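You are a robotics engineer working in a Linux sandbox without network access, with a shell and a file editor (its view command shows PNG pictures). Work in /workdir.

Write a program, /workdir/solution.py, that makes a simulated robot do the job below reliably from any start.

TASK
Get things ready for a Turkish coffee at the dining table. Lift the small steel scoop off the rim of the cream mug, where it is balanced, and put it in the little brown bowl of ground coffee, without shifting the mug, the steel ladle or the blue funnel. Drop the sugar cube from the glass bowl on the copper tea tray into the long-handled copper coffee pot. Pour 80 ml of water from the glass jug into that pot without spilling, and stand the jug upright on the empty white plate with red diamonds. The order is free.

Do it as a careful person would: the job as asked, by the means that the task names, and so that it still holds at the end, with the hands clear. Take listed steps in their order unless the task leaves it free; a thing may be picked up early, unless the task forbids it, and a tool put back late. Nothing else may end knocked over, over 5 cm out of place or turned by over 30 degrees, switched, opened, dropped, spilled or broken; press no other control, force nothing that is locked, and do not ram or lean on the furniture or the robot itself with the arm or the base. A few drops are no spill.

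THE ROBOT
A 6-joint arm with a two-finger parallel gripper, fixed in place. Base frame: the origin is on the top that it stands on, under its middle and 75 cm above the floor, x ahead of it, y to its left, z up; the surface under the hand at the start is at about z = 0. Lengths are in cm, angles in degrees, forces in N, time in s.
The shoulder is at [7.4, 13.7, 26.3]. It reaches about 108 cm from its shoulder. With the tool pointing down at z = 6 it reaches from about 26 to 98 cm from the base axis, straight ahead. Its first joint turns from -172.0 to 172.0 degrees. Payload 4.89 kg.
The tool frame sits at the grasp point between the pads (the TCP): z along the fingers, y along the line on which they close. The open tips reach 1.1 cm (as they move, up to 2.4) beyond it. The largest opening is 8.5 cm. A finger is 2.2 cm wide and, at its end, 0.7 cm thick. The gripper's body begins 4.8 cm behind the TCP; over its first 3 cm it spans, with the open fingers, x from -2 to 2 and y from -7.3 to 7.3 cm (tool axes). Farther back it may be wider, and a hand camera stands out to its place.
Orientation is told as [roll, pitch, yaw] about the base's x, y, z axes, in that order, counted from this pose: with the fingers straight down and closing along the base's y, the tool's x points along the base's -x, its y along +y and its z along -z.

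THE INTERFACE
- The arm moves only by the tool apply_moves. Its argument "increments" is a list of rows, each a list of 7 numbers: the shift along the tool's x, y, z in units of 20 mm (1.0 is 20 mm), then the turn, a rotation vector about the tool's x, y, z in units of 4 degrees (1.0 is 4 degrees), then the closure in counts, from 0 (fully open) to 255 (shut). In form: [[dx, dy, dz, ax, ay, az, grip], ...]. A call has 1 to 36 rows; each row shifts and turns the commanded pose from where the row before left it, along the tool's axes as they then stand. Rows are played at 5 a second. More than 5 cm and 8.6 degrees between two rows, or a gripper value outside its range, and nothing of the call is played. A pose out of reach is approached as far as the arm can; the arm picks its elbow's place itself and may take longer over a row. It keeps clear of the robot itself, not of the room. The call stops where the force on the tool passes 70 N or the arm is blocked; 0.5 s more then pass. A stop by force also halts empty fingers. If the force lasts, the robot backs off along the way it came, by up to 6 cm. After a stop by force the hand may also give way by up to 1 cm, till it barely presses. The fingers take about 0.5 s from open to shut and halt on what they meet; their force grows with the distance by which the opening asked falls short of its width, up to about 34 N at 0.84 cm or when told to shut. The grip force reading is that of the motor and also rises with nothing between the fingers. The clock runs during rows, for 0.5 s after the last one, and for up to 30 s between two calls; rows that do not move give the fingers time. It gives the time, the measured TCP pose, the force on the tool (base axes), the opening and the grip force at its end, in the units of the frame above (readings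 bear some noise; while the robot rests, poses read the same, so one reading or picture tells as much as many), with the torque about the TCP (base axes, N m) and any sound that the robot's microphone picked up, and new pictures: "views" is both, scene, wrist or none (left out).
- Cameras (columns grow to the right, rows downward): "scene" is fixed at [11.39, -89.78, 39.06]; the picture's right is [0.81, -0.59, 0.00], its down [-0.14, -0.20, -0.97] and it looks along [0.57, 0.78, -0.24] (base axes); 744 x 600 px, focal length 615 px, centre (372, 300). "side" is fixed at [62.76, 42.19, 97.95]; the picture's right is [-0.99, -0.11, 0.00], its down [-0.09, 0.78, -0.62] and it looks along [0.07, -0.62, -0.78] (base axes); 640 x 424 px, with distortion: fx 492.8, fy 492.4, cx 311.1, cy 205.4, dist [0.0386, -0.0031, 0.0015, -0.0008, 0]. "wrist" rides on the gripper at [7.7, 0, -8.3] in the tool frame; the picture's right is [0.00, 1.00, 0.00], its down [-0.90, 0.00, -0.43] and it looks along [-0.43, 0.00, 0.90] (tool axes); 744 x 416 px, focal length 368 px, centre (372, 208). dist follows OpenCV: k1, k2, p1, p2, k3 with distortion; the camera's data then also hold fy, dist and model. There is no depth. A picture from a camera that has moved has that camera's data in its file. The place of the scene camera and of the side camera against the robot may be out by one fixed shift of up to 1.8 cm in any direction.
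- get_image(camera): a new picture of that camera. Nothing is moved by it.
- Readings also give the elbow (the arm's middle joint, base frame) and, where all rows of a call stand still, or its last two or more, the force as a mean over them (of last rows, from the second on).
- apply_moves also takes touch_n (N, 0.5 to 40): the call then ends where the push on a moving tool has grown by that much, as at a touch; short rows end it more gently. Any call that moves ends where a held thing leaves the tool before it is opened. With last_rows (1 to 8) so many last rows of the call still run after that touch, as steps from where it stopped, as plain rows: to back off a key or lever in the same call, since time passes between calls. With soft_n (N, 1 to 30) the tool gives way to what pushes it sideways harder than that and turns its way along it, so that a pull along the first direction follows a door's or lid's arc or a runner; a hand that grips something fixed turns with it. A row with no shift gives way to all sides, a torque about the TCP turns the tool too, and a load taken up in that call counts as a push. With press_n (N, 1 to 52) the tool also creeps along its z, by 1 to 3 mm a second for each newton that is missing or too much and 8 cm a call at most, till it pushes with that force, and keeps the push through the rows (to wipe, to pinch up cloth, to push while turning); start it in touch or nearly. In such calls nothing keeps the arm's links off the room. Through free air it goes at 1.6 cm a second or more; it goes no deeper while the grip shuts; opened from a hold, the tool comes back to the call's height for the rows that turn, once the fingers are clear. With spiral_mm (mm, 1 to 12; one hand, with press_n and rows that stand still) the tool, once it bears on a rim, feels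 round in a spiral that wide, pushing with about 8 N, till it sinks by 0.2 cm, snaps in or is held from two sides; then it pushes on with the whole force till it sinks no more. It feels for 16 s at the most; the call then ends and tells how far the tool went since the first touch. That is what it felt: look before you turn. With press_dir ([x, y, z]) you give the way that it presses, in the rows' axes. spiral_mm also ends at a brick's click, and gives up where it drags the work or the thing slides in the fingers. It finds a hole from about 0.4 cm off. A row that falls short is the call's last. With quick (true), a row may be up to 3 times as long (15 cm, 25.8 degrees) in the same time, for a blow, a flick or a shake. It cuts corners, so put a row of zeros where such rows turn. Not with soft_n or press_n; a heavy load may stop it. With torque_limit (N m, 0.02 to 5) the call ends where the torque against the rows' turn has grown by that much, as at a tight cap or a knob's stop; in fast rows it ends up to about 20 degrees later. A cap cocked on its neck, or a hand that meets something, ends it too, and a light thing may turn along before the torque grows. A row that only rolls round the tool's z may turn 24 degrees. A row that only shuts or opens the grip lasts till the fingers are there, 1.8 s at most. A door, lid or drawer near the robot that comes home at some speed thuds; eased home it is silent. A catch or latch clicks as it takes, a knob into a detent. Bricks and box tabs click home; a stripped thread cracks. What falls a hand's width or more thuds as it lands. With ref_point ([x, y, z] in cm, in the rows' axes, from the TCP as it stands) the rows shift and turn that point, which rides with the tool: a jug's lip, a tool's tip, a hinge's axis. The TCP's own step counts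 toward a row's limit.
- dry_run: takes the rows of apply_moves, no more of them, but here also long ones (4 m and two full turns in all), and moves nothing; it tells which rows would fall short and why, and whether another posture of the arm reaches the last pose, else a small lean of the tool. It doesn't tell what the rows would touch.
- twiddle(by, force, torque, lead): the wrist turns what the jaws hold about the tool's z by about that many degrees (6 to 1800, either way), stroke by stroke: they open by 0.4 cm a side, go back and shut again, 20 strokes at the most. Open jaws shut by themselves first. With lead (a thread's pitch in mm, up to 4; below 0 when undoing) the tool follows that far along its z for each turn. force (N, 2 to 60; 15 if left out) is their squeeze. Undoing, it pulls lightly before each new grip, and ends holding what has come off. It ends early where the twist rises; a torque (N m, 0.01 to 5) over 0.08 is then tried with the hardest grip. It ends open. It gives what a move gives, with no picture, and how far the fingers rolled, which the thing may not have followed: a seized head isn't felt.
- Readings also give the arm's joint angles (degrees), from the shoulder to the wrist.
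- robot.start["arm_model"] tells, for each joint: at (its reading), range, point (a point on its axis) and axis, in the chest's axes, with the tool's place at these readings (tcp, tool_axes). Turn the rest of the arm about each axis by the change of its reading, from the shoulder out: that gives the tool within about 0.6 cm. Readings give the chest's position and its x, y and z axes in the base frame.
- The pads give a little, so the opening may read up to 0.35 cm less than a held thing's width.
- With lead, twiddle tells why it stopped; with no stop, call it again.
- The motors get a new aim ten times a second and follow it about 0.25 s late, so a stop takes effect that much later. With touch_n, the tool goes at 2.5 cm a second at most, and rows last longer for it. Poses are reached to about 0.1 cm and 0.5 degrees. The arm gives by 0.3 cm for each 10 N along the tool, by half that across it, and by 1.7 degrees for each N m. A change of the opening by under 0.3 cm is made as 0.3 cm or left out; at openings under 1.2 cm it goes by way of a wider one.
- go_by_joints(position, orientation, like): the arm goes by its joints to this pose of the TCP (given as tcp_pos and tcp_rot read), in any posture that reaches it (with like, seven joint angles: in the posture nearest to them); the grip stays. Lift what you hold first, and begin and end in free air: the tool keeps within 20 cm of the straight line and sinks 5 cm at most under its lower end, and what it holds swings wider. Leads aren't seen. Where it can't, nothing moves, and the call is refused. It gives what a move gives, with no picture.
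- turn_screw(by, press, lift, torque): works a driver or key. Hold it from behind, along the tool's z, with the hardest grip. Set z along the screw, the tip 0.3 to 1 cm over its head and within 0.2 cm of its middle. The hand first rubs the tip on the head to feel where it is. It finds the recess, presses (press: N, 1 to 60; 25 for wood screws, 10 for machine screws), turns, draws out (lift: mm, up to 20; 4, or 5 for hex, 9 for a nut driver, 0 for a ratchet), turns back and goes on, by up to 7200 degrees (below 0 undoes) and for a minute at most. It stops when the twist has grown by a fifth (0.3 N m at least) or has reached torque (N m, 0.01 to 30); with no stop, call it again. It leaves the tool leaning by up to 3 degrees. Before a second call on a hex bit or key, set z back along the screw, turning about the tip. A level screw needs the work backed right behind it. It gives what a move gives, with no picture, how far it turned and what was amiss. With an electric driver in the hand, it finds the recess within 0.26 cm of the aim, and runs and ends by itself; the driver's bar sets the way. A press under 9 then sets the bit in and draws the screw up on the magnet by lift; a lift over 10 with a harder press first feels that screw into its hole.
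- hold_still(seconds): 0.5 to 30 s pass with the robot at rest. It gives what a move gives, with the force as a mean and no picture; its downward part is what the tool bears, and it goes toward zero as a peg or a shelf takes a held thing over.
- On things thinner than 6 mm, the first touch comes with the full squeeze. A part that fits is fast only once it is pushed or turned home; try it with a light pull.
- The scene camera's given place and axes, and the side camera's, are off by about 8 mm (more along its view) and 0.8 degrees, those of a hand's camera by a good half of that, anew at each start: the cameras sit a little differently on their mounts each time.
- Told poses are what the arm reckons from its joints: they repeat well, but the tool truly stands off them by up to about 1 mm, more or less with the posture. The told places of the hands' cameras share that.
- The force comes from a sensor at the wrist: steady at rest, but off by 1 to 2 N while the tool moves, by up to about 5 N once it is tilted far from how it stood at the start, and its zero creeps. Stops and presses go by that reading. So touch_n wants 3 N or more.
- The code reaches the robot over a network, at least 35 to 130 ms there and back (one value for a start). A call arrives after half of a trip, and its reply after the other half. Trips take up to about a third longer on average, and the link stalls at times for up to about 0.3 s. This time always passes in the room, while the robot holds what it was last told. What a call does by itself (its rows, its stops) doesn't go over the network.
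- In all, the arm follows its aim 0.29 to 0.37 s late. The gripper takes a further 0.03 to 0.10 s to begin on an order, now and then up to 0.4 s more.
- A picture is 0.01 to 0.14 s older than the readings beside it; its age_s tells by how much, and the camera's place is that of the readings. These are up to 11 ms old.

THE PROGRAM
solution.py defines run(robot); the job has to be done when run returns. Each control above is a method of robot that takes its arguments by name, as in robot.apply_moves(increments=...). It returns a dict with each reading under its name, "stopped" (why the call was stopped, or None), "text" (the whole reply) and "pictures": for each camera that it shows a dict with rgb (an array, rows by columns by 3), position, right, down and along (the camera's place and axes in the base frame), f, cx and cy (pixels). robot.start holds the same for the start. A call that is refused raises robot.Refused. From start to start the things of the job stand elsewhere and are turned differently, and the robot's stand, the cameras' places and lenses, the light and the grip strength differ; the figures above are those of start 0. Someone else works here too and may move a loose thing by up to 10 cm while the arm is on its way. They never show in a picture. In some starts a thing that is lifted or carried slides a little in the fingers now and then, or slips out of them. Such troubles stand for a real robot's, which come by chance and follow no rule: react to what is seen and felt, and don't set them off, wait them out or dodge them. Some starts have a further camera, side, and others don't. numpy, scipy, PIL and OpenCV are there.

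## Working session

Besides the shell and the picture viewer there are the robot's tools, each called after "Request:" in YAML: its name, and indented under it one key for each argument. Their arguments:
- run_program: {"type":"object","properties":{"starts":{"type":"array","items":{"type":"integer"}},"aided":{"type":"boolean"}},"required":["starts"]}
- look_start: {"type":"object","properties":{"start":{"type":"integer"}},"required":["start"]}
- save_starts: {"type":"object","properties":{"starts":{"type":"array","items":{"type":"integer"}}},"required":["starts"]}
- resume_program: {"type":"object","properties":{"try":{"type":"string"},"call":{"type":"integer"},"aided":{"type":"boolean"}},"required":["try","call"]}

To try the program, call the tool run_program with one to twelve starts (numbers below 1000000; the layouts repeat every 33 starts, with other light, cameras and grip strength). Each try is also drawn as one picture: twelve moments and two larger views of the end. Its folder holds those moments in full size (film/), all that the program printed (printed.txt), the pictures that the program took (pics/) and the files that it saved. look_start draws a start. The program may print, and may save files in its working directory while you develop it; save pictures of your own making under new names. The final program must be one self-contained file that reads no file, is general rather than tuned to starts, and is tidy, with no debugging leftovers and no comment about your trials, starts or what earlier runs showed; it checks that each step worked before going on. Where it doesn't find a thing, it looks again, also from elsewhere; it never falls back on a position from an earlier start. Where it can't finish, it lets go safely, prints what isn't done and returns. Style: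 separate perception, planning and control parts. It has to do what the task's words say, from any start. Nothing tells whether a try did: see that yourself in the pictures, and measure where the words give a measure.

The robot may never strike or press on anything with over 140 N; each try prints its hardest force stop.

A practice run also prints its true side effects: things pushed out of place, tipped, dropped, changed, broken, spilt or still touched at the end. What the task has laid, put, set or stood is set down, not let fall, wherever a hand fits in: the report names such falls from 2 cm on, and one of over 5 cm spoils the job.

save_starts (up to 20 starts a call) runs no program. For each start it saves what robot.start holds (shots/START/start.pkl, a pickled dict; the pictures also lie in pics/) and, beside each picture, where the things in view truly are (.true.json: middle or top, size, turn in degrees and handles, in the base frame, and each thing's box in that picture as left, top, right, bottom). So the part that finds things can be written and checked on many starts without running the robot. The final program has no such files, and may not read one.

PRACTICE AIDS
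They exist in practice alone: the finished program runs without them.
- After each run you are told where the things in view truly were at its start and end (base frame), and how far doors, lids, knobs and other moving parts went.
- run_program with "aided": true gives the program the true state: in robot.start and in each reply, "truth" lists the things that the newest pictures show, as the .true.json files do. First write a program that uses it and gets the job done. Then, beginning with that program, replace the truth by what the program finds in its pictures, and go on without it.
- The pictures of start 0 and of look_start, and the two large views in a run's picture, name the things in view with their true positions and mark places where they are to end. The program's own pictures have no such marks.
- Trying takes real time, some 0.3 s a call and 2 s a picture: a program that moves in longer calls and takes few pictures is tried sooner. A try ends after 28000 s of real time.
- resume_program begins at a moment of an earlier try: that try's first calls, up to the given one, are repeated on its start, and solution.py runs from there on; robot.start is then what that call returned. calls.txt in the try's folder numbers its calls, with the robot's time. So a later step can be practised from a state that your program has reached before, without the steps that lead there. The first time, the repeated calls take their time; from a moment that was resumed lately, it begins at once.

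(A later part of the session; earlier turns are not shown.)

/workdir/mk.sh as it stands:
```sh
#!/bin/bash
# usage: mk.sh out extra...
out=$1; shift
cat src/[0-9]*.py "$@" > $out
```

```bash
cd /workdir && ./mk.sh solution.py && awk 'length>120' solution.py | wc -l && python3 -c "import solution; print('ok')" && wc -l solution.py src/* && diff dev/final_v2.py solution.py
```

```text
0
ok
  1602 solution.py
   106 src/10_head.py
    33 src/15_things.py
   135 src/20_view.py
   117 src/30_find.py
    49 src/32_outline.py
   177 src/34_locate.py
    46 src/36_gauge.py
    78 src/40_kin.py
   322 src/50_plan.py
    95 src/60_arm.py
   444 src/70_job.py
  3204 total
131c131
< # How it rests, in the frame of the mug or of its own cup's foot.
---
> # How it rests, in the frame of the mug, of the bowl or of its own cup's foot.
132a133
> SCOOP_IN_BOWL = Pose(np.array([3.1, 0, 3.8]), turn([0, 1, 0], -12))
569,572c570,576
< def scoop_in_bowl(view, scoop, bowl):
<     """Whether the scoop lies about as it was laid, with its cup in the bowl."""
<     score, found = fit_outline([view], OUTLINES["scoop"], scoop, [0.5, 0.5, 0.2, 0, 3, 5])
<     return score > 0.25 and apart(found.world([SCOOP_CUP, 0, 0]), bowl.p) < BOWL_RIM - SCOOP_CUP_RIM
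---
> def scoop_in_bowl(view, bowl):
>     """Whether a view from above shows the scoop in the bowl, its cup bright against the coffee."""
>     guess = scoop_about([view], bowl.p, SCOOP_IN_BOWL)[1]
>     score, found = fit_outline([view], OUTLINES["scoop"], guess, [0.5, 0.5, 0.2, 0, 3, 2])
>     cup = found.world(circle(1.4, 0, SCOOP_CUP))
>     bright = np.percentile(view.sample(view.light, cup), 20) > -1.3
>     return score > 0.33 and bright and apart(cup.mean((0, 1)), bowl.p) < BOWL_RIM - SCOOP_CUP_RIM
1019,1020c1023
<             R = turn(UP, yaw) @ turn([0, 1, 0], -12)
<             rest = Pose(BOWL_HEIGHT * UP - 1.15 * heading(yaw) - R @ [SCOOP_CUP, 0, 0], R)
---
>             rest = upright(np.zeros(3), yaw).then(SCOOP_IN_BOWL)
1137c1140
<         """Goes down to the pose in small steps, within a doubt of its height, till the load rests with this force."""
---
>         """Steps down through the doubt about the pose's height and a bit more, till the load rests with this force."""
1140c1143
<         for height in np.arange(doubt - 0.25, -doubt, -0.25):
---
>         for height in np.arange(doubt - 0.25, -doubt - 0.6, -0.25):
1568a1572,1577
>     def scoop_laid(self):
>         scoop, bowl = self.places.get("scoop"), self.places.get("bowl")
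>         if bowl is None or (scoop is not None and on_mug(scoop)):
>             return False
>         return scoop_in_bowl(self.scout.look("bowl", bowl.p), bowl)
> 
1569a1579,1580
>         if self.scoop_laid():
>             return
1586c1597
<         if not scoop_in_bowl(self.scout.look("bowl", self.places["bowl"].p), scoop, self.places["bowl"]):
---
>         if not self.scoop_laid():
```

```bash
cd /workdir && ls runs | tail -20; ls runs/032_start201 runs/032_start201/pics | head -80; cat runs/032_start201/printed.txt
```

```text
029_start316
029_start317
029_start318
029_start319
030_start429
030_start430
030_start452
030_start453
030_start454
030_start455
030_start456
030_start457
030_start458
030_start459
030_start460
030_start461
032_start200
032_start201
032_start202
032_start225
runs/032_start201:
calls.txt
film
film.png
pics
printed.txt
solution.py

runs/032_start201/pics:
000_scene.json
000_scene.png
000_side.json
000_side.png
000_wrist.json
000_wrist.png
003_wrist.json
003_wrist.png
005_wrist.json
005_wrist.png
008_wrist.json
008_wrist.png
010_wrist.json
010_wrist.png
013_wrist.json
013_wrist.png
016_wrist.json
016_wrist.png
019_wrist.json
019_wrist.png
021_wrist.json
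021_wrist.png
024_wrist.json
024_wrist.png
026_wrist.json
026_wrist.png
029_wrist.json
029_wrist.png
031_wrist.json
031_wrist.png
034_wrist.json
034_wrist.png
037_wrist.json
037_wrist.png
039_wrist.json
039_wrist.png
042_wrist.json
042_wrist.png
045_wrist.json
045_wrist.png
055_wrist.json
055_wrist.png
063_wrist.json
063_wrist.png
065_wrist.json
065_wrist.png
067_wrist.json
067_wrist.png
070_wrist.json
070_wrist.png
072_wrist.json
072_wrist.png
074_wrist.json
074_wrist.png
077_wrist.json
077_wrist.png
079_wrist.json
079_wrist.png
082_wrist.json
082_wrist.png
084_wrist.json
084_wrist.png
087_wrist.json
087_wrist.png
089_wrist.json
089_wrist.png
093_wrist.json
093_wrist.png
095_wrist.json
095_wrist.png
097_wrist.json
forced fault 1
Trouble: the load has slipped in the fingers or out of them
Trouble: the scoop is nowhere to be seen
Trouble: the scoop is nowhere to be seen
Trouble: the scoop is nowhere to be seen
Trouble: the scoop is nowhere to be seen
Trouble: the scoop is nowhere to be seen
Trouble: the scoop is nowhere to be seen
Trouble: the scoop is nowhere to be seen
Trouble: the scoop is nowhere to be seen
Not done: put the scoop into the bowl (the scoop is nowhere to be seen)
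```

Request:
run_program:
  starts: [500,501,502,503,504,505,506,507,508,518,522,524]

```text
start 500: the program ran to its end; ended at 366 s after 166 calls; force stops 0; side effects: none; picture: runs/033_start500/film.png
truly, at the start (base frame, cm): ladle middle [111.0, -27.0, 4.8], turned 90.0 degrees; funnel middle [122.0, -26.0, 6.7], turned 90.0 degrees; mug middle [99.9, -25.2, 5.2], turned 86.0 degrees; coffee scoop middle [99.7, -28.7, 9.9], turned -94.0 degrees; ground coffee bowl middle [80.7, -16.4, 1.5], turned 24.0 degrees; sugar cube middle [46.1, -39.4, 1.5], turned 4.0 degrees; copper coffee pot middle [71.5, -43.0, 5.3], turned 180.0 degrees; glass jug middle [86.1, 8.5, 8.5], turned 4.0 degrees; meze plate middle [58.6, 2.8, 1.3], turned -161.0 degrees; tea glass middle [41.0, -26.0, 5.6], turned 0.0 degrees; tea glass middle [53.0, -26.0, 5.6], turned 0.0 degrees; coffee mill crank middle [23.5, -31.0, 19.3], turned to -0.0 degrees (shut 0.0, open 360.0); tea saucer middle [41.0, -26.0, 1.5], turned 0.0 degrees; tea saucer middle [53.0, -26.0, 1.5], turned 0.0 degrees; hand coffee mill middle [23.5, -25.0, 8.5], turned 180.0 degrees; coffee cup middle [23.5, -23.5, 3.8], turned 90.0 degrees
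truly, at the end (base frame, cm): ladle middle [111.0, -27.0, 4.8], turned 90.0 degrees; funnel middle [122.0, -26.0, 6.7], turned 90.0 degrees; mug middle [99.9, -25.2, 5.2], turned 86.0 degrees; coffee scoop middle [77.7, -17.7, 2.5], turned -145.0 degrees; ground coffee bowl middle [80.7, -16.4, 1.5], turned 24.0 degrees; sugar cube middle [76.4, -43.3, 1.0], turned -1.0 degrees; copper coffee pot middle [71.5, -43.0, 5.3], turned 180.0 degrees; glass jug middle [60.1, 1.1, 9.5], turned -55.0 degrees; meze plate middle [58.6, 2.8, 1.3], turned -161.0 degrees; tea glass middle [53.0, -26.0, 5.6], turned 0.0 degrees; tea saucer middle [53.0, -26.0, 1.5], turned 0.0 degrees; tea spoon middle [55.5, -36.1, 0.6], turned 90.0 degrees; tea tray middle [47.0, -32.0, 1.0], turned 0.0 degrees; tea glass middle [41.0, -26.0, 5.6], turned 0.0 degrees; tea saucer middle [41.0, -26.0, 1.5], turned 0.0 degrees; sugar bowl middle [46.9, -38.7, 2.0], turned 0.0 degrees
truly, parts that move: coffee mill crank turns from 0 (shut) to 360 (open) degrees: -0 at the start, -0 to -0 on the way, -0 at the end
Trouble: the jug has slid too far in the fingers to pour from it
All done, with 76 ml in the pot.

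start 501: the program ran to its end; ended at 304 s after 134 calls; force stops 0; side effects: none; picture: runs/033_start501/film.png
truly, at the start (base frame, cm): ladle middle [111.0, -27.0, 4.8], turned 90.0 degrees; funnel middle [122.0, -26.0, 6.7], turned 90.0 degrees; mug middle [101.0, -27.8, 5.2], turned -90.0 degrees; coffee scoop middle [101.0, -24.3, 9.9], turned 90.0 degrees; ground coffee bowl middle [79.6, -28.8, 1.5], turned -98.0 degrees; sugar cube middle [46.1, -39.4, 1.5], turned 4.0 degrees; copper coffee pot middle [71.5, -43.0, 5.3], turned 180.0 degrees; glass jug middle [78.5, 0.0, 8.5], turned -54.0 degrees; meze plate middle [57.0, -0.9, 1.3], turned -72.0 degrees; tea glass middle [53.0, -26.0, 5.6], turned 0.0 degrees
truly, at the end (base frame, cm): ladle middle [111.0, -27.0, 4.8], turned 90.0 degrees; funnel middle [122.0, -26.0, 6.7], turned 90.0 degrees; mug middle [101.0, -27.8, 5.2], turned -90.0 degrees; coffee scoop middle [77.7, -26.0, 2.5], turned 117.0 degrees; ground coffee bowl middle [79.6, -28.8, 1.5], turned -98.0 degrees; sugar cube middle [76.8, -42.8, 1.0], turned -1.0 degrees; copper coffee pot middle [71.5, -43.0, 5.3], turned -180.0 degrees; glass jug middle [58.2, -3.1, 9.5], turned -54.0 degrees; meze plate middle [57.0, -0.9, 1.3], turned -72.0 degrees; tea glass middle [53.0, -26.0, 5.6], turned 0.0 degrees; tea saucer middle [53.0, -26.0, 1.5], turned 0.0 degrees; tea spoon middle [55.5, -36.1, 0.6], turned 90.0 degrees; tea tray middle [47.0, -32.0, 1.0], turned 0.0 degrees; round baking tray middle [112.0, -27.0, 1.8], turned 0.0 degrees; sugar bowl middle [46.9, -38.7, 2.0], turned -1.0 degrees; tea glass middle [41.0, -26.0, 5.6], turned 0.0 degrees
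truly, parts that move: coffee mill crank turns from 0 (shut) to 360 (open) degrees: -0 at the start, -0 to -0 on the way, -0 at the end
All done, with 77 ml in the pot.

start 502: the program ran to its end; ended at 455 s after 213 calls; force stops 0; side effects: none; picture: runs/033_start502/film.png
truly, at the start (base frame, cm): ladle middle [111.0, -27.0, 4.8], turned 90.0 degrees; funnel middle [122.0, -26.0, 6.7], turned 90.0 degrees; mug middle [101.0, -27.8, 5.2], turned -90.0 degrees; coffee scoop middle [101.0, -24.3, 9.9], turned 90.0 degrees; ground coffee bowl middle [64.1, -10.7, 1.5], turned 11.0 degrees; sugar cube middle [46.1, -39.4, 1.5], turned 4.0 degrees; copper coffee pot middle [71.5, -43.0, 5.3], turned 180.0 degrees; glass jug middle [85.8, 2.6, 8.5], turned -86.0 degrees; meze plate middle [40.5, -3.9, 1.3], turned 148.0 degrees; coffee mill crank middle [23.5, -31.0, 19.3], turned to -0.0 degrees (shut 0.0, open 360.0); tea glass middle [41.0, -26.0, 5.6], turned 0.0 degrees; tea glass middle [53.0, -26.0, 5.6], turned 0.0 degrees; sugar bowl middle [47.0, -38.5, 2.0], turned 0.0 degrees; tea tray middle [47.0, -32.0, 1.0], turned 0.0 degrees; tea saucer middle [41.0, -26.0, 1.5], turned 0.0 degrees; tea spoon middle [38.5, -36.1, 0.6], turned 90.0 degrees
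truly, at the end (base frame, cm): ladle middle [111.0, -27.0, 4.8], turned 90.0 degrees; funnel middle [122.0, -26.0, 6.7], turned 90.0 degrees; mug middle [101.0, -27.8, 5.2], turned -90.0 degrees; coffee scoop middle [62.1, -7.9, 2.5], turned 116.0 degrees; ground coffee bowl middle [64.1, -10.7, 1.5], turned 11.0 degrees; sugar cube middle [76.5, -42.8, 1.0], turned -1.0 degrees; copper coffee pot middle [71.5, -43.1, 5.3], turned 180.0 degrees; glass jug middle [41.8, -5.7, 9.5], turned -55.0 degrees; meze plate middle [40.5, -3.9, 1.3], turned 148.0 degrees; tea glass middle [53.0, -26.0, 5.6], turned 0.0 degrees; tea saucer middle [53.0, -26.0, 1.5], turned 0.0 degrees; tea glass middle [41.0, -26.0, 5.6], turned 0.0 degrees; tea saucer middle [41.0, -26.0, 1.5], turned 0.0 degrees; tea tray middle [47.0, -32.0, 1.0], turned 0.0 degrees; tea spoon middle [55.5, -36.1, 0.6], turned 90.0 degrees; sugar bowl middle [46.9, -38.6, 2.0], turned -1.0 degrees
truly, parts that move: coffee mill crank turns from 0 (shut) to 360 (open) degrees: -0 at the start, -0 to -0 on the way, -0 at the end
Trouble: the load has slipped in the fingers or out of them
Trouble: the load has slipped in the fingers or out of them
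Trouble: the jug has slid too far in the fingers to pour from it
All done, with 79 ml in the pot.

start 503: the program ran to its end; ended at 303 s after 133 calls; force stops 0; side effects: none; picture: runs/033_start503/film.png
truly, at the start (base frame, cm): ladle middle [111.0, -27.0, 4.8], turned 90.0 degrees; funnel middle [122.0, -26.0, 6.7], turned 90.0 degrees; mug middle [101.0, -27.8, 5.2], turned -90.0 degrees; coffee scoop middle [101.0, -24.3, 9.9], turned 90.0 degrees; ground coffee bowl middle [78.0, -28.5, 1.5], turned -8.0 degrees; sugar cube middle [46.1, -39.4, 1.5], turned 4.0 degrees; copper coffee pot middle [71.5, -43.0, 5.3], turned 180.0 degrees; glass jug middle [76.2, -6.7, 8.5], turned -10.0 degrees; meze plate middle [49.7, -3.2, 1.3], turned -50.0 degrees
truly, at the end (base frame, cm): ladle middle [111.0, -27.0, 4.8], turned 90.0 degrees; funnel middle [122.0, -26.0, 6.7], turned 90.0 degrees; mug middle [101.0, -27.8, 5.2], turned -90.0 degrees; coffee scoop middle [76.2, -25.7, 2.5], turned 116.0 degrees; ground coffee bowl middle [78.0, -28.5, 1.5], turned -8.0 degrees; sugar cube middle [76.9, -42.4, 1.0], turned -6.0 degrees; copper coffee pot middle [71.5, -43.0, 5.3], turned 180.0 degrees; glass jug middle [51.2, -5.4, 9.5], turned -54.0 degrees; meze plate middle [49.7, -3.2, 1.3], turned -50.0 degrees; tea glass middle [53.0, -26.0, 5.6], turned 0.0 degrees; tea saucer middle [53.0, -26.0, 1.5], turned 0.0 degrees; tea spoon middle [55.5, -36.1, 0.6], turned 90.0 degrees; tea tray middle [47.0, -32.0, 1.0], turned 0.0 degrees; sugar bowl middle [47.0, -38.6, 2.0], turned 0.0 degrees; tea glass middle [41.0, -26.0, 5.6], turned 0.0 degrees; tea saucer middle [41.0, -26.0, 1.5], turned 0.0 degrees
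truly, parts that move: coffee mill crank turns from 0 (shut) to 360 (open) degrees: -0 at the start, -0 to -0 on the way, -0 at the end
All done, with 80 ml in the pot.

start 504: the program ran to its end; ended at 452 s after 209 calls; force stops 0; side effects: none; picture: runs/033_start504/film.png
truly, at the start (base frame, cm): ladle middle [111.0, -27.0, 4.8], turned 90.0 degrees; funnel middle [122.0, -26.0, 6.7], turned 90.0 degrees; mug middle [101.0, -27.8, 5.2], turned -90.0 degrees; coffee scoop middle [101.0, -24.3, 9.9], turned 90.0 degrees; ground coffee bowl middle [85.8, -15.5, 1.5], turned 25.0 degrees; sugar cube middle [46.1, -39.4, 1.5], turned 4.0 degrees; copper coffee pot middle [71.5, -43.0, 5.3], turned 180.0 degrees; glass jug middle [69.8, -23.0, 8.5], turned -79.0 degrees; meze plate middle [64.7, 5.6, 1.3], turned 176.0 degrees
truly, at the end (base frame, cm): ladle middle [111.0, -27.0, 4.8], turned 90.0 degrees; funnel middle [122.0, -26.0, 6.7], turned 90.0 degrees; mug middle [101.0, -27.8, 5.2], turned -90.0 degrees; coffee scoop middle [83.9, -12.6, 2.5], turned 116.0 degrees; ground coffee bowl middle [85.8, -15.5, 1.5], turned 25.0 degrees; sugar cube middle [76.6, -43.2, 1.0], turned 0.0 degrees; copper coffee pot middle [71.5, -43.0, 5.3], turned -180.0 degrees; glass jug middle [66.1, 3.5, 9.5], turned -55.0 degrees; meze plate middle [64.7, 5.6, 1.3], turned 176.0 degrees; tea glass middle [53.0, -26.0, 5.6], turned 0.0 degrees; tea saucer middle [53.0, -26.0, 1.5], turned 0.0 degrees; round baking tray middle [112.0, -27.0, 1.8], turned 0.0 degrees; tea spoon middle [55.5, -36.1, 0.6], turned 90.0 degrees; tea tray middle [47.0, -32.0, 1.0], turned 0.0 degrees
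truly, parts that move: coffee mill crank turns from 0 (shut) to 360 (open) degrees: -0 at the start, -0 to -0 on the way, -0 at the end
Trouble: the jug has slid too far in the fingers to pour from it
Trouble: the load has slipped in the fingers or out of them
All done, with 78 ml in the pot.

start 505: the program ran to its end; ended at 310 s after 132 calls; force stops 0; side effects: none; picture: runs/033_start505/film.png
truly, at the start (base frame, cm): ladle middle [111.0, -27.0, 4.8], turned 90.0 degrees; funnel middle [122.0, -26.0, 6.7], turned 90.0 degrees; mug middle [101.0, -27.8, 5.2], turned -90.0 degrees; coffee scoop middle [101.0, -24.3, 9.9], turned 90.0 degrees; ground coffee bowl middle [76.1, -19.1, 1.5], turned -50.0 degrees; sugar cube middle [46.1, -39.4, 1.5], turned 4.0 degrees; copper coffee pot middle [71.5, -43.0, 5.3], turned 180.0 degrees; glass jug middle [75.2, 5.0, 8.5], turned -156.0 degrees; meze plate middle [49.5, -4.1, 1.3], turned -163.0 degrees; coffee mill crank middle [23.5, -31.0, 19.3], turned to -0.0 degrees (shut 0.0, open 360.0); tea glass middle [41.0, -26.0, 5.6], turned 0.0 degrees; sugar bowl middle [47.0, -38.5, 2.0], turned 0.0 degrees; tea glass middle [53.0, -26.0, 5.6], turned 0.0 degrees; tea spoon middle [38.5, -36.1, 0.6], turned 90.0 degrees; tea tray middle [47.0, -32.0, 1.0], turned 0.0 degrees; tea saucer middle [41.0, -26.0, 1.5], turned 0.0 degrees
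truly, at the end (base frame, cm): ladle middle [111.0, -27.0, 4.8], turned 90.0 degrees; funnel middle [122.0, -26.0, 6.7], turned 90.0 degrees; mug middle [101.0, -27.8, 5.2], turned -90.0 degrees; coffee scoop middle [74.1, -16.3, 2.5], turned 117.0 degrees; ground coffee bowl middle [76.1, -19.1, 1.5], turned -50.0 degrees; sugar cube middle [76.9, -42.7, 1.0], turned 0.0 degrees; copper coffee pot middle [71.5, -43.0, 5.3], turned -180.0 degrees; glass jug middle [49.9, -6.9, 9.5], turned -80.0 degrees; meze plate middle [49.5, -4.1, 1.3], turned -163.0 degrees; tea glass middle [53.0, -26.0, 5.6], turned 0.0 degrees; tea saucer middle [53.0, -26.0, 1.5], turned 0.0 degrees; tea spoon middle [55.5, -36.1, 0.6], turned 90.0 degrees; tea tray middle [47.0, -32.0, 1.0], turned 0.0 degrees; tea glass middle [41.0, -26.0, 5.6], turned 0.0 degrees; tea saucer middle [41.0, -26.0, 1.5], turned 0.0 degrees; sugar bowl middle [46.9, -38.7, 2.0], turned 0.0 degrees
truly, parts that move: coffee mill crank turns from 0 (shut) to 360 (open) degrees: -0 at the start, -0 to -0 on the way, -0 at the end
All done, with 85 ml in the pot.

start 506: the program ran to its end; ended at 390 s after 167 calls; force stops 0; side effects: none; picture: runs/033_start506/film.png
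truly, at the start (base frame, cm): ladle middle [111.0, -27.0, 4.8], turned 90.0 degrees; funnel middle [122.0, -26.0, 6.7], turned 90.0 degrees; mug middle [100.2, -28.8, 5.2], turned -79.0 degrees; coffee scoop middle [99.6, -25.3, 9.9], turned 101.0 degrees; ground coffee bowl middle [80.1, -20.5, 1.5], turned -116.0 degrees; sugar cube middle [46.1, -39.4, 1.5], turned 4.0 degrees; copper coffee pot middle [71.5, -43.0, 5.3], turned 180.0 degrees; glass jug middle [86.5, 5.5, 8.5], turned 1.0 degrees; meze plate middle [44.5, 5.1, 1.3], turned 50.0 degrees; tea glass middle [53.0, -26.0, 5.6], turned 0.0 degrees; tea saucer middle [53.0, -26.0, 1.5], turned 0.0 degrees; tea glass middle [41.0, -26.0, 5.6], turned 0.0 degrees
truly, at the end (base frame, cm): ladle middle [111.0, -27.0, 4.8], turned 90.0 degrees; funnel middle [122.0, -26.0, 6.7], turned 90.0 degrees; mug middle [100.2, -28.8, 5.2], turned -79.0 degrees; coffee scoop middle [78.3, -17.7, 2.5], turned 118.0 degrees; ground coffee bowl middle [80.1, -20.5, 1.5], turned -116.0 degrees; sugar cube middle [76.5, -43.4, 1.0], turned 2.0 degrees; copper coffee pot middle [71.5, -43.0, 5.3], turned -180.0 degrees; glass jug middle [46.1, 3.3, 9.5], turned -54.0 degrees; meze plate middle [44.5, 5.1, 1.3], turned 50.0 degrees; tea glass middle [53.0, -26.0, 5.6], turned 0.0 degrees; tea saucer middle [53.0, -26.0, 1.5], turned 0.0 degrees; tea spoon middle [55.5, -36.1, 0.6], turned 90.0 degrees; tea tray middle [47.0, -32.0, 1.0], turned 0.0 degrees; round baking tray middle [112.0, -27.0, 1.8], turned 0.0 degrees; tea glass middle [41.0, -26.0, 5.6], turned 0.0 degrees; sugar bowl middle [46.9, -38.7, 2.0], turned -1.0 degrees
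truly, parts that move: coffee mill crank turns from 0 (shut) to 360 (open) degrees: -0 at the start, -0 to -0 on the way, -0 at the end
Trouble: the jug has slid too far in the fingers to pour from it
All done, with 85 ml in the pot.

start 507: the program ran to its end; ended at 334 s after 143 calls; force stops 0; side effects: none; picture: runs/033_start507/film.png
truly, at the start (base frame, cm): ladle middle [111.0, -27.0, 4.8], turned 90.0 degrees; funnel middle [122.0, -26.0, 6.7], turned 90.0 degrees; mug middle [101.0, -27.8, 5.2], turned -90.0 degrees; coffee scoop middle [101.0, -24.3, 9.9], turned 90.0 degrees; ground coffee bowl middle [81.3, -25.4, 1.5], turned 98.0 degrees; sugar cube middle [46.1, -39.4, 1.5], turned 4.0 degrees; copper coffee pot middle [71.5, -43.0, 5.3], turned 180.0 degrees; glass jug middle [81.3, 1.6, 8.5], turned 94.0 degrees; meze plate middle [52.3, -4.9, 1.3], turned 91.0 degrees
truly, at the end (base frame, cm): ladle middle [111.0, -27.0, 4.8], turned 90.0 degrees; funnel middle [122.0, -26.0, 6.7], turned 90.0 degrees; mug middle [101.0, -27.8, 5.2], turned -90.0 degrees; coffee scoop middle [79.4, -22.6, 2.5], turned 116.0 degrees; ground coffee bowl middle [81.3, -25.4, 1.5], turned 98.0 degrees; sugar cube middle [76.5, -43.3, 1.0], turned 2.0 degrees; copper coffee pot middle [71.5, -43.0, 5.3], turned 180.0 degrees; glass jug middle [53.8, -6.9, 9.5], turned -54.0 degrees; meze plate middle [52.3, -4.9, 1.3], turned 91.0 degrees; tea glass middle [53.0, -26.0, 5.6], turned 0.0 degrees; tea saucer middle [53.0, -26.0, 1.5], turned 0.0 degrees; tea spoon middle [55.5, -36.1, 0.6], turned 90.0 degrees; round baking tray middle [112.0, -27.0, 1.8], turned 0.0 degrees; tea tray middle [47.0, -32.0, 1.0], turned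 0.0 degrees; sugar bowl middle [46.9, -38.7, 2.0], turned 0.0 degrees; tea glass middle [41.0, -26.0, 5.6], turned 0.0 degrees
truly, parts that move: coffee mill crank turns from 0 (shut) to 360 (open) degrees: -0 at the start, -0 to -0 on the way, -0 at the end
All done, with 93 ml in the pot.

start 508: the program ran to its end; ended at 507 s after 237 calls; force stops 0; side effects: none; picture: runs/033_start508/film.png
truly, at the start (base frame, cm): ladle middle [111.0, -27.0, 4.8], turned 90.0 degrees; funnel middle [122.0, -26.0, 6.7], turned 90.0 degrees; mug middle [101.0, -27.8, 5.2], turned -90.0 degrees; coffee scoop middle [101.0, -24.3, 9.9], turned 90.0 degrees; ground coffee bowl middle [81.6, -21.8, 1.5], turned 176.0 degrees; sugar cube middle [46.1, -39.4, 1.5], turned 4.0 degrees; copper coffee pot middle [71.5, -43.0, 5.3], turned 180.0 degrees; glass jug middle [85.9, 2.1, 8.5], turned 33.0 degrees; meze plate middle [33.9, -6.7, 1.3], turned 178.0 degrees; tea glass middle [53.0, -26.0, 5.6], turned 0.0 degrees; tea glass middle [41.0, -26.0, 5.6], turned 0.0 degrees
truly, at the end (base frame, cm): ladle middle [111.0, -27.0, 4.8], turned 90.0 degrees; funnel middle [122.0, -26.0, 6.7], turned 90.0 degrees; mug middle [101.0, -27.8, 5.2], turned -90.0 degrees; coffee scoop middle [79.5, -19.0, 2.5], turned 116.0 degrees; ground coffee bowl middle [81.6, -21.8, 1.5], turned 176.0 degrees; sugar cube middle [76.9, -42.9, 1.0], turned -1.0 degrees; copper coffee pot middle [71.5, -43.1, 5.3], turned -180.0 degrees; glass jug middle [34.5, -9.1, 9.5], turned -74.0 degrees; meze plate middle [33.9, -6.7, 1.3], turned 178.0 degrees; tea glass middle [53.0, -26.0, 5.6], turned 0.0 degrees; tea saucer middle [53.0, -26.0, 1.5], turned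 0.0 degrees; tea spoon middle [55.5, -36.1, 0.6], turned 90.0 degrees; round baking tray middle [112.0, -27.0, 1.8], turned 0.0 degrees; tea tray middle [47.0, -32.0, 1.0], turned 0.0 degrees; tea glass middle [41.0, -26.0, 5.6], turned 0.0 degrees; sugar bowl middle [46.9, -38.7, 2.0], turned -1.0 degrees
truly, parts that move: coffee mill crank turns from 0 (shut) to 360 (open) degrees: -0 at the start, -0 to -0 on the way, -0 at the end
Trouble: the jug has slid too far in the fingers to pour from it
Trouble: the load has slipped in the fingers or out of them
Trouble: the jug has slid too far in the fingers to pour from it
All done, with 82 ml in the pot.

start 518: the program ran to its end; ended at 281 s after 127 calls; force stops 0; side effects: none; picture: runs/033_start518/film.png
truly, at the start (base frame, cm): ladle middle [22.6, -31.1, 4.8], turned -45.0 degrees; funnel middle [15.6, -39.6, 6.7], turned -45.0 degrees; mug middle [33.0, -24.2, 5.2], turned 131.0 degrees; coffee scoop middle [35.3, -26.8, 9.9], turned -50.0 degrees; ground coffee bowl middle [60.0, -32.1, 1.5], turned 69.0 degrees; sugar cube middle [59.7, 23.6, 1.5], turned -131.0 degrees; copper coffee pot middle [39.3, 8.2, 5.3], turned 45.0 degrees; glass jug middle [67.6, -15.0, 8.5], turned 5.0 degrees; meze plate middle [90.5, -2.5, 1.3], turned 97.0 degrees; tea glass middle [64.3, 9.2, 5.6], turned -135.0 degrees; tea spoon middle [55.4, 14.6, 0.6], turned -45.0 degrees; tea saucer middle [64.3, 9.2, 1.5], turned -135.0 degrees; sugar bowl middle [59.7, 22.3, 2.0], turned -135.0 degrees; tea tray middle [64.3, 17.7, 1.0], turned -135.0 degrees; walnut middle [42.3, 35.5, 2.6], turned 45.0 degrees; tea glass middle [72.8, 17.7, 5.6], turned -135.0 degrees
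truly, at the end (base frame, cm): ladle middle [22.6, -31.1, 4.8], turned -45.0 degrees; funnel middle [15.6, -39.6, 6.7], turned -45.0 degrees; mug middle [33.0, -24.2, 5.2], turned 131.0 degrees; coffee scoop middle [63.2, -32.0, 2.5], turned 0.0 degrees; ground coffee bowl middle [60.0, -32.1, 1.5], turned 69.0 degrees; sugar cube middle [35.5, 4.4, 1.0], turned 161.0 degrees; copper coffee pot middle [39.3, 8.2, 5.3], turned 45.0 degrees; glass jug middle [92.9, -3.6, 9.5], turned -25.0 degrees; meze plate middle [90.5, -2.5, 1.3], turned 97.0 degrees; tea glass middle [64.3, 9.2, 5.6], turned -135.0 degrees; tea saucer middle [64.3, 9.2, 1.5], turned -135.0 degrees; round baking tray middle [21.9, -31.8, 1.8], turned -135.0 degrees
truly, parts that move: coffee mill crank turns from 0 (shut) to 360 (open) degrees: -0 at the start, -0 to -0 on the way, -0 at the end
All done, with 80 ml in the pot.

start 522: the program ran to its end; ended at 309 s after 132 calls; force stops 0; side effects: none; picture: runs/033_start522/film.png
truly, at the start (base frame, cm): ladle middle [22.6, -31.1, 4.8], turned -45.0 degrees; funnel middle [15.6, -39.6, 6.7], turned -45.0 degrees; mug middle [29.1, -23.5, 5.2], turned 135.0 degrees; coffee scoop middle [31.6, -25.9, 9.9], turned -45.0 degrees; ground coffee bowl middle [54.5, -18.4, 1.5], turned -69.0 degrees; sugar cube middle [59.7, 23.6, 1.5], turned -131.0 degrees; copper coffee pot middle [39.3, 8.2, 5.3], turned 45.0 degrees; glass jug middle [74.0, -30.0, 8.5], turned -130.0 degrees; meze plate middle [98.2, 0.8, 1.3], turned -10.0 degrees; tea glass middle [64.3, 9.2, 5.6], turned -135.0 degrees
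truly, at the end (base frame, cm): ladle middle [22.6, -31.1, 4.8], turned -45.0 degrees; funnel middle [15.6, -39.6, 6.7], turned -45.0 degrees; mug middle [29.1, -23.5, 5.2], turned 135.0 degrees; coffee scoop middle [57.8, -17.6, 2.5], turned 14.0 degrees; ground coffee bowl middle [54.5, -18.4, 1.5], turned -69.0 degrees; sugar cube middle [35.8, 4.6, 1.0], turned 166.0 degrees; copper coffee pot middle [39.3, 8.2, 5.3], turned 45.0 degrees; glass jug middle [96.7, 3.1, 9.5], turned 126.0 degrees; meze plate middle [98.2, 0.8, 1.3], turned -10.0 degrees; tea glass middle [64.3, 9.2, 5.6], turned -135.0 degrees; tea saucer middle [64.3, 9.2, 1.5], turned -135.0 degrees; tea spoon middle [55.4, 14.6, 0.6], turned -45.0 degrees; tea tray middle [64.3, 17.7, 1.0], turned -135.0 degrees; tea glass middle [72.8, 17.7, 5.6], turned -135.0 degrees; tea saucer middle [72.8, 17.7, 1.5], turned -135.0 degrees; sugar bowl middle [60.0, 22.6, 2.0], turned -135.0 degrees
truly, parts that move: coffee mill crank turns from 0 (shut) to 360 (open) degrees: -0 at the start, -0 to -0 on the way, -0 at the end
All done, with 76 ml in the pot.

start 524: the program ran to its end; ended at 398 s after 169 calls; force stops 0; side effects: none; picture: runs/033_start524/film.png
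truly, at the start (base frame, cm): ladle middle [29.7, -24.0, 4.8], turned -45.0 degrees; funnel middle [22.6, -32.5, 6.7], turned -45.0 degrees; mug middle [35.2, -15.0, 5.2], turned -48.0 degrees; coffee scoop middle [32.9, -12.4, 9.9], turned 132.0 degrees; ground coffee bowl middle [45.8, -4.0, 1.5], turned 8.0 degrees; sugar cube middle [66.8, 30.6, 1.5], turned -131.0 degrees; copper coffee pot middle [46.3, 15.2, 5.3], turned 45.0 degrees; glass jug middle [63.2, -14.2, 8.5], turned -135.0 degrees; meze plate middle [102.3, 13.5, 1.3], turned 63.0 degrees; tea glass middle [71.4, 16.3, 5.6], turned -135.0 degrees; tea spoon middle [62.5, 21.6, 0.6], turned -45.0 degrees; sugar bowl middle [66.8, 29.4, 2.0], turned -135.0 degrees; tea saucer middle [71.4, 16.3, 1.5], turned -135.0 degrees; tea tray middle [71.4, 24.8, 1.0], turned -135.0 degrees; walnut middle [49.3, 42.6, 2.6], turned 45.0 degrees; walnut middle [45.4, 42.6, 2.6], turned -45.0 degrees
truly, at the end (base frame, cm): ladle middle [29.7, -24.0, 4.8], turned -45.0 degrees; funnel middle [22.6, -32.5, 6.7], turned -45.0 degrees; mug middle [35.2, -15.0, 5.2], turned -48.0 degrees; coffee scoop middle [48.6, -5.7, 2.5], turned -30.0 degrees; ground coffee bowl middle [45.7, -4.0, 1.5], turned 8.0 degrees; sugar cube middle [42.7, 11.5, 1.0], turned 167.0 degrees; copper coffee pot middle [46.3, 15.2, 5.3], turned 45.0 degrees; glass jug middle [99.8, 12.8, 9.7], turned -175.0 degrees; meze plate middle [102.3, 13.5, 1.3], turned 63.0 degrees; round baking tray middle [29.0, -24.7, 1.8], turned -135.0 degrees; tea spoon middle [62.5, 21.7, 0.6], turned -45.0 degrees; tea glass middle [71.4, 16.3, 5.6], turned -135.0 degrees; tea saucer middle [71.4, 16.3, 1.5], turned -135.0 degrees
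truly, parts that move: coffee mill crank turns from 0 (shut) to 360 (open) degrees: -0 at the start, -0 to -0 on the way, -0 at the end
Trouble: the jug has slid too far in the fingers to pour from it
All done, with 76 ml in the pot.
```

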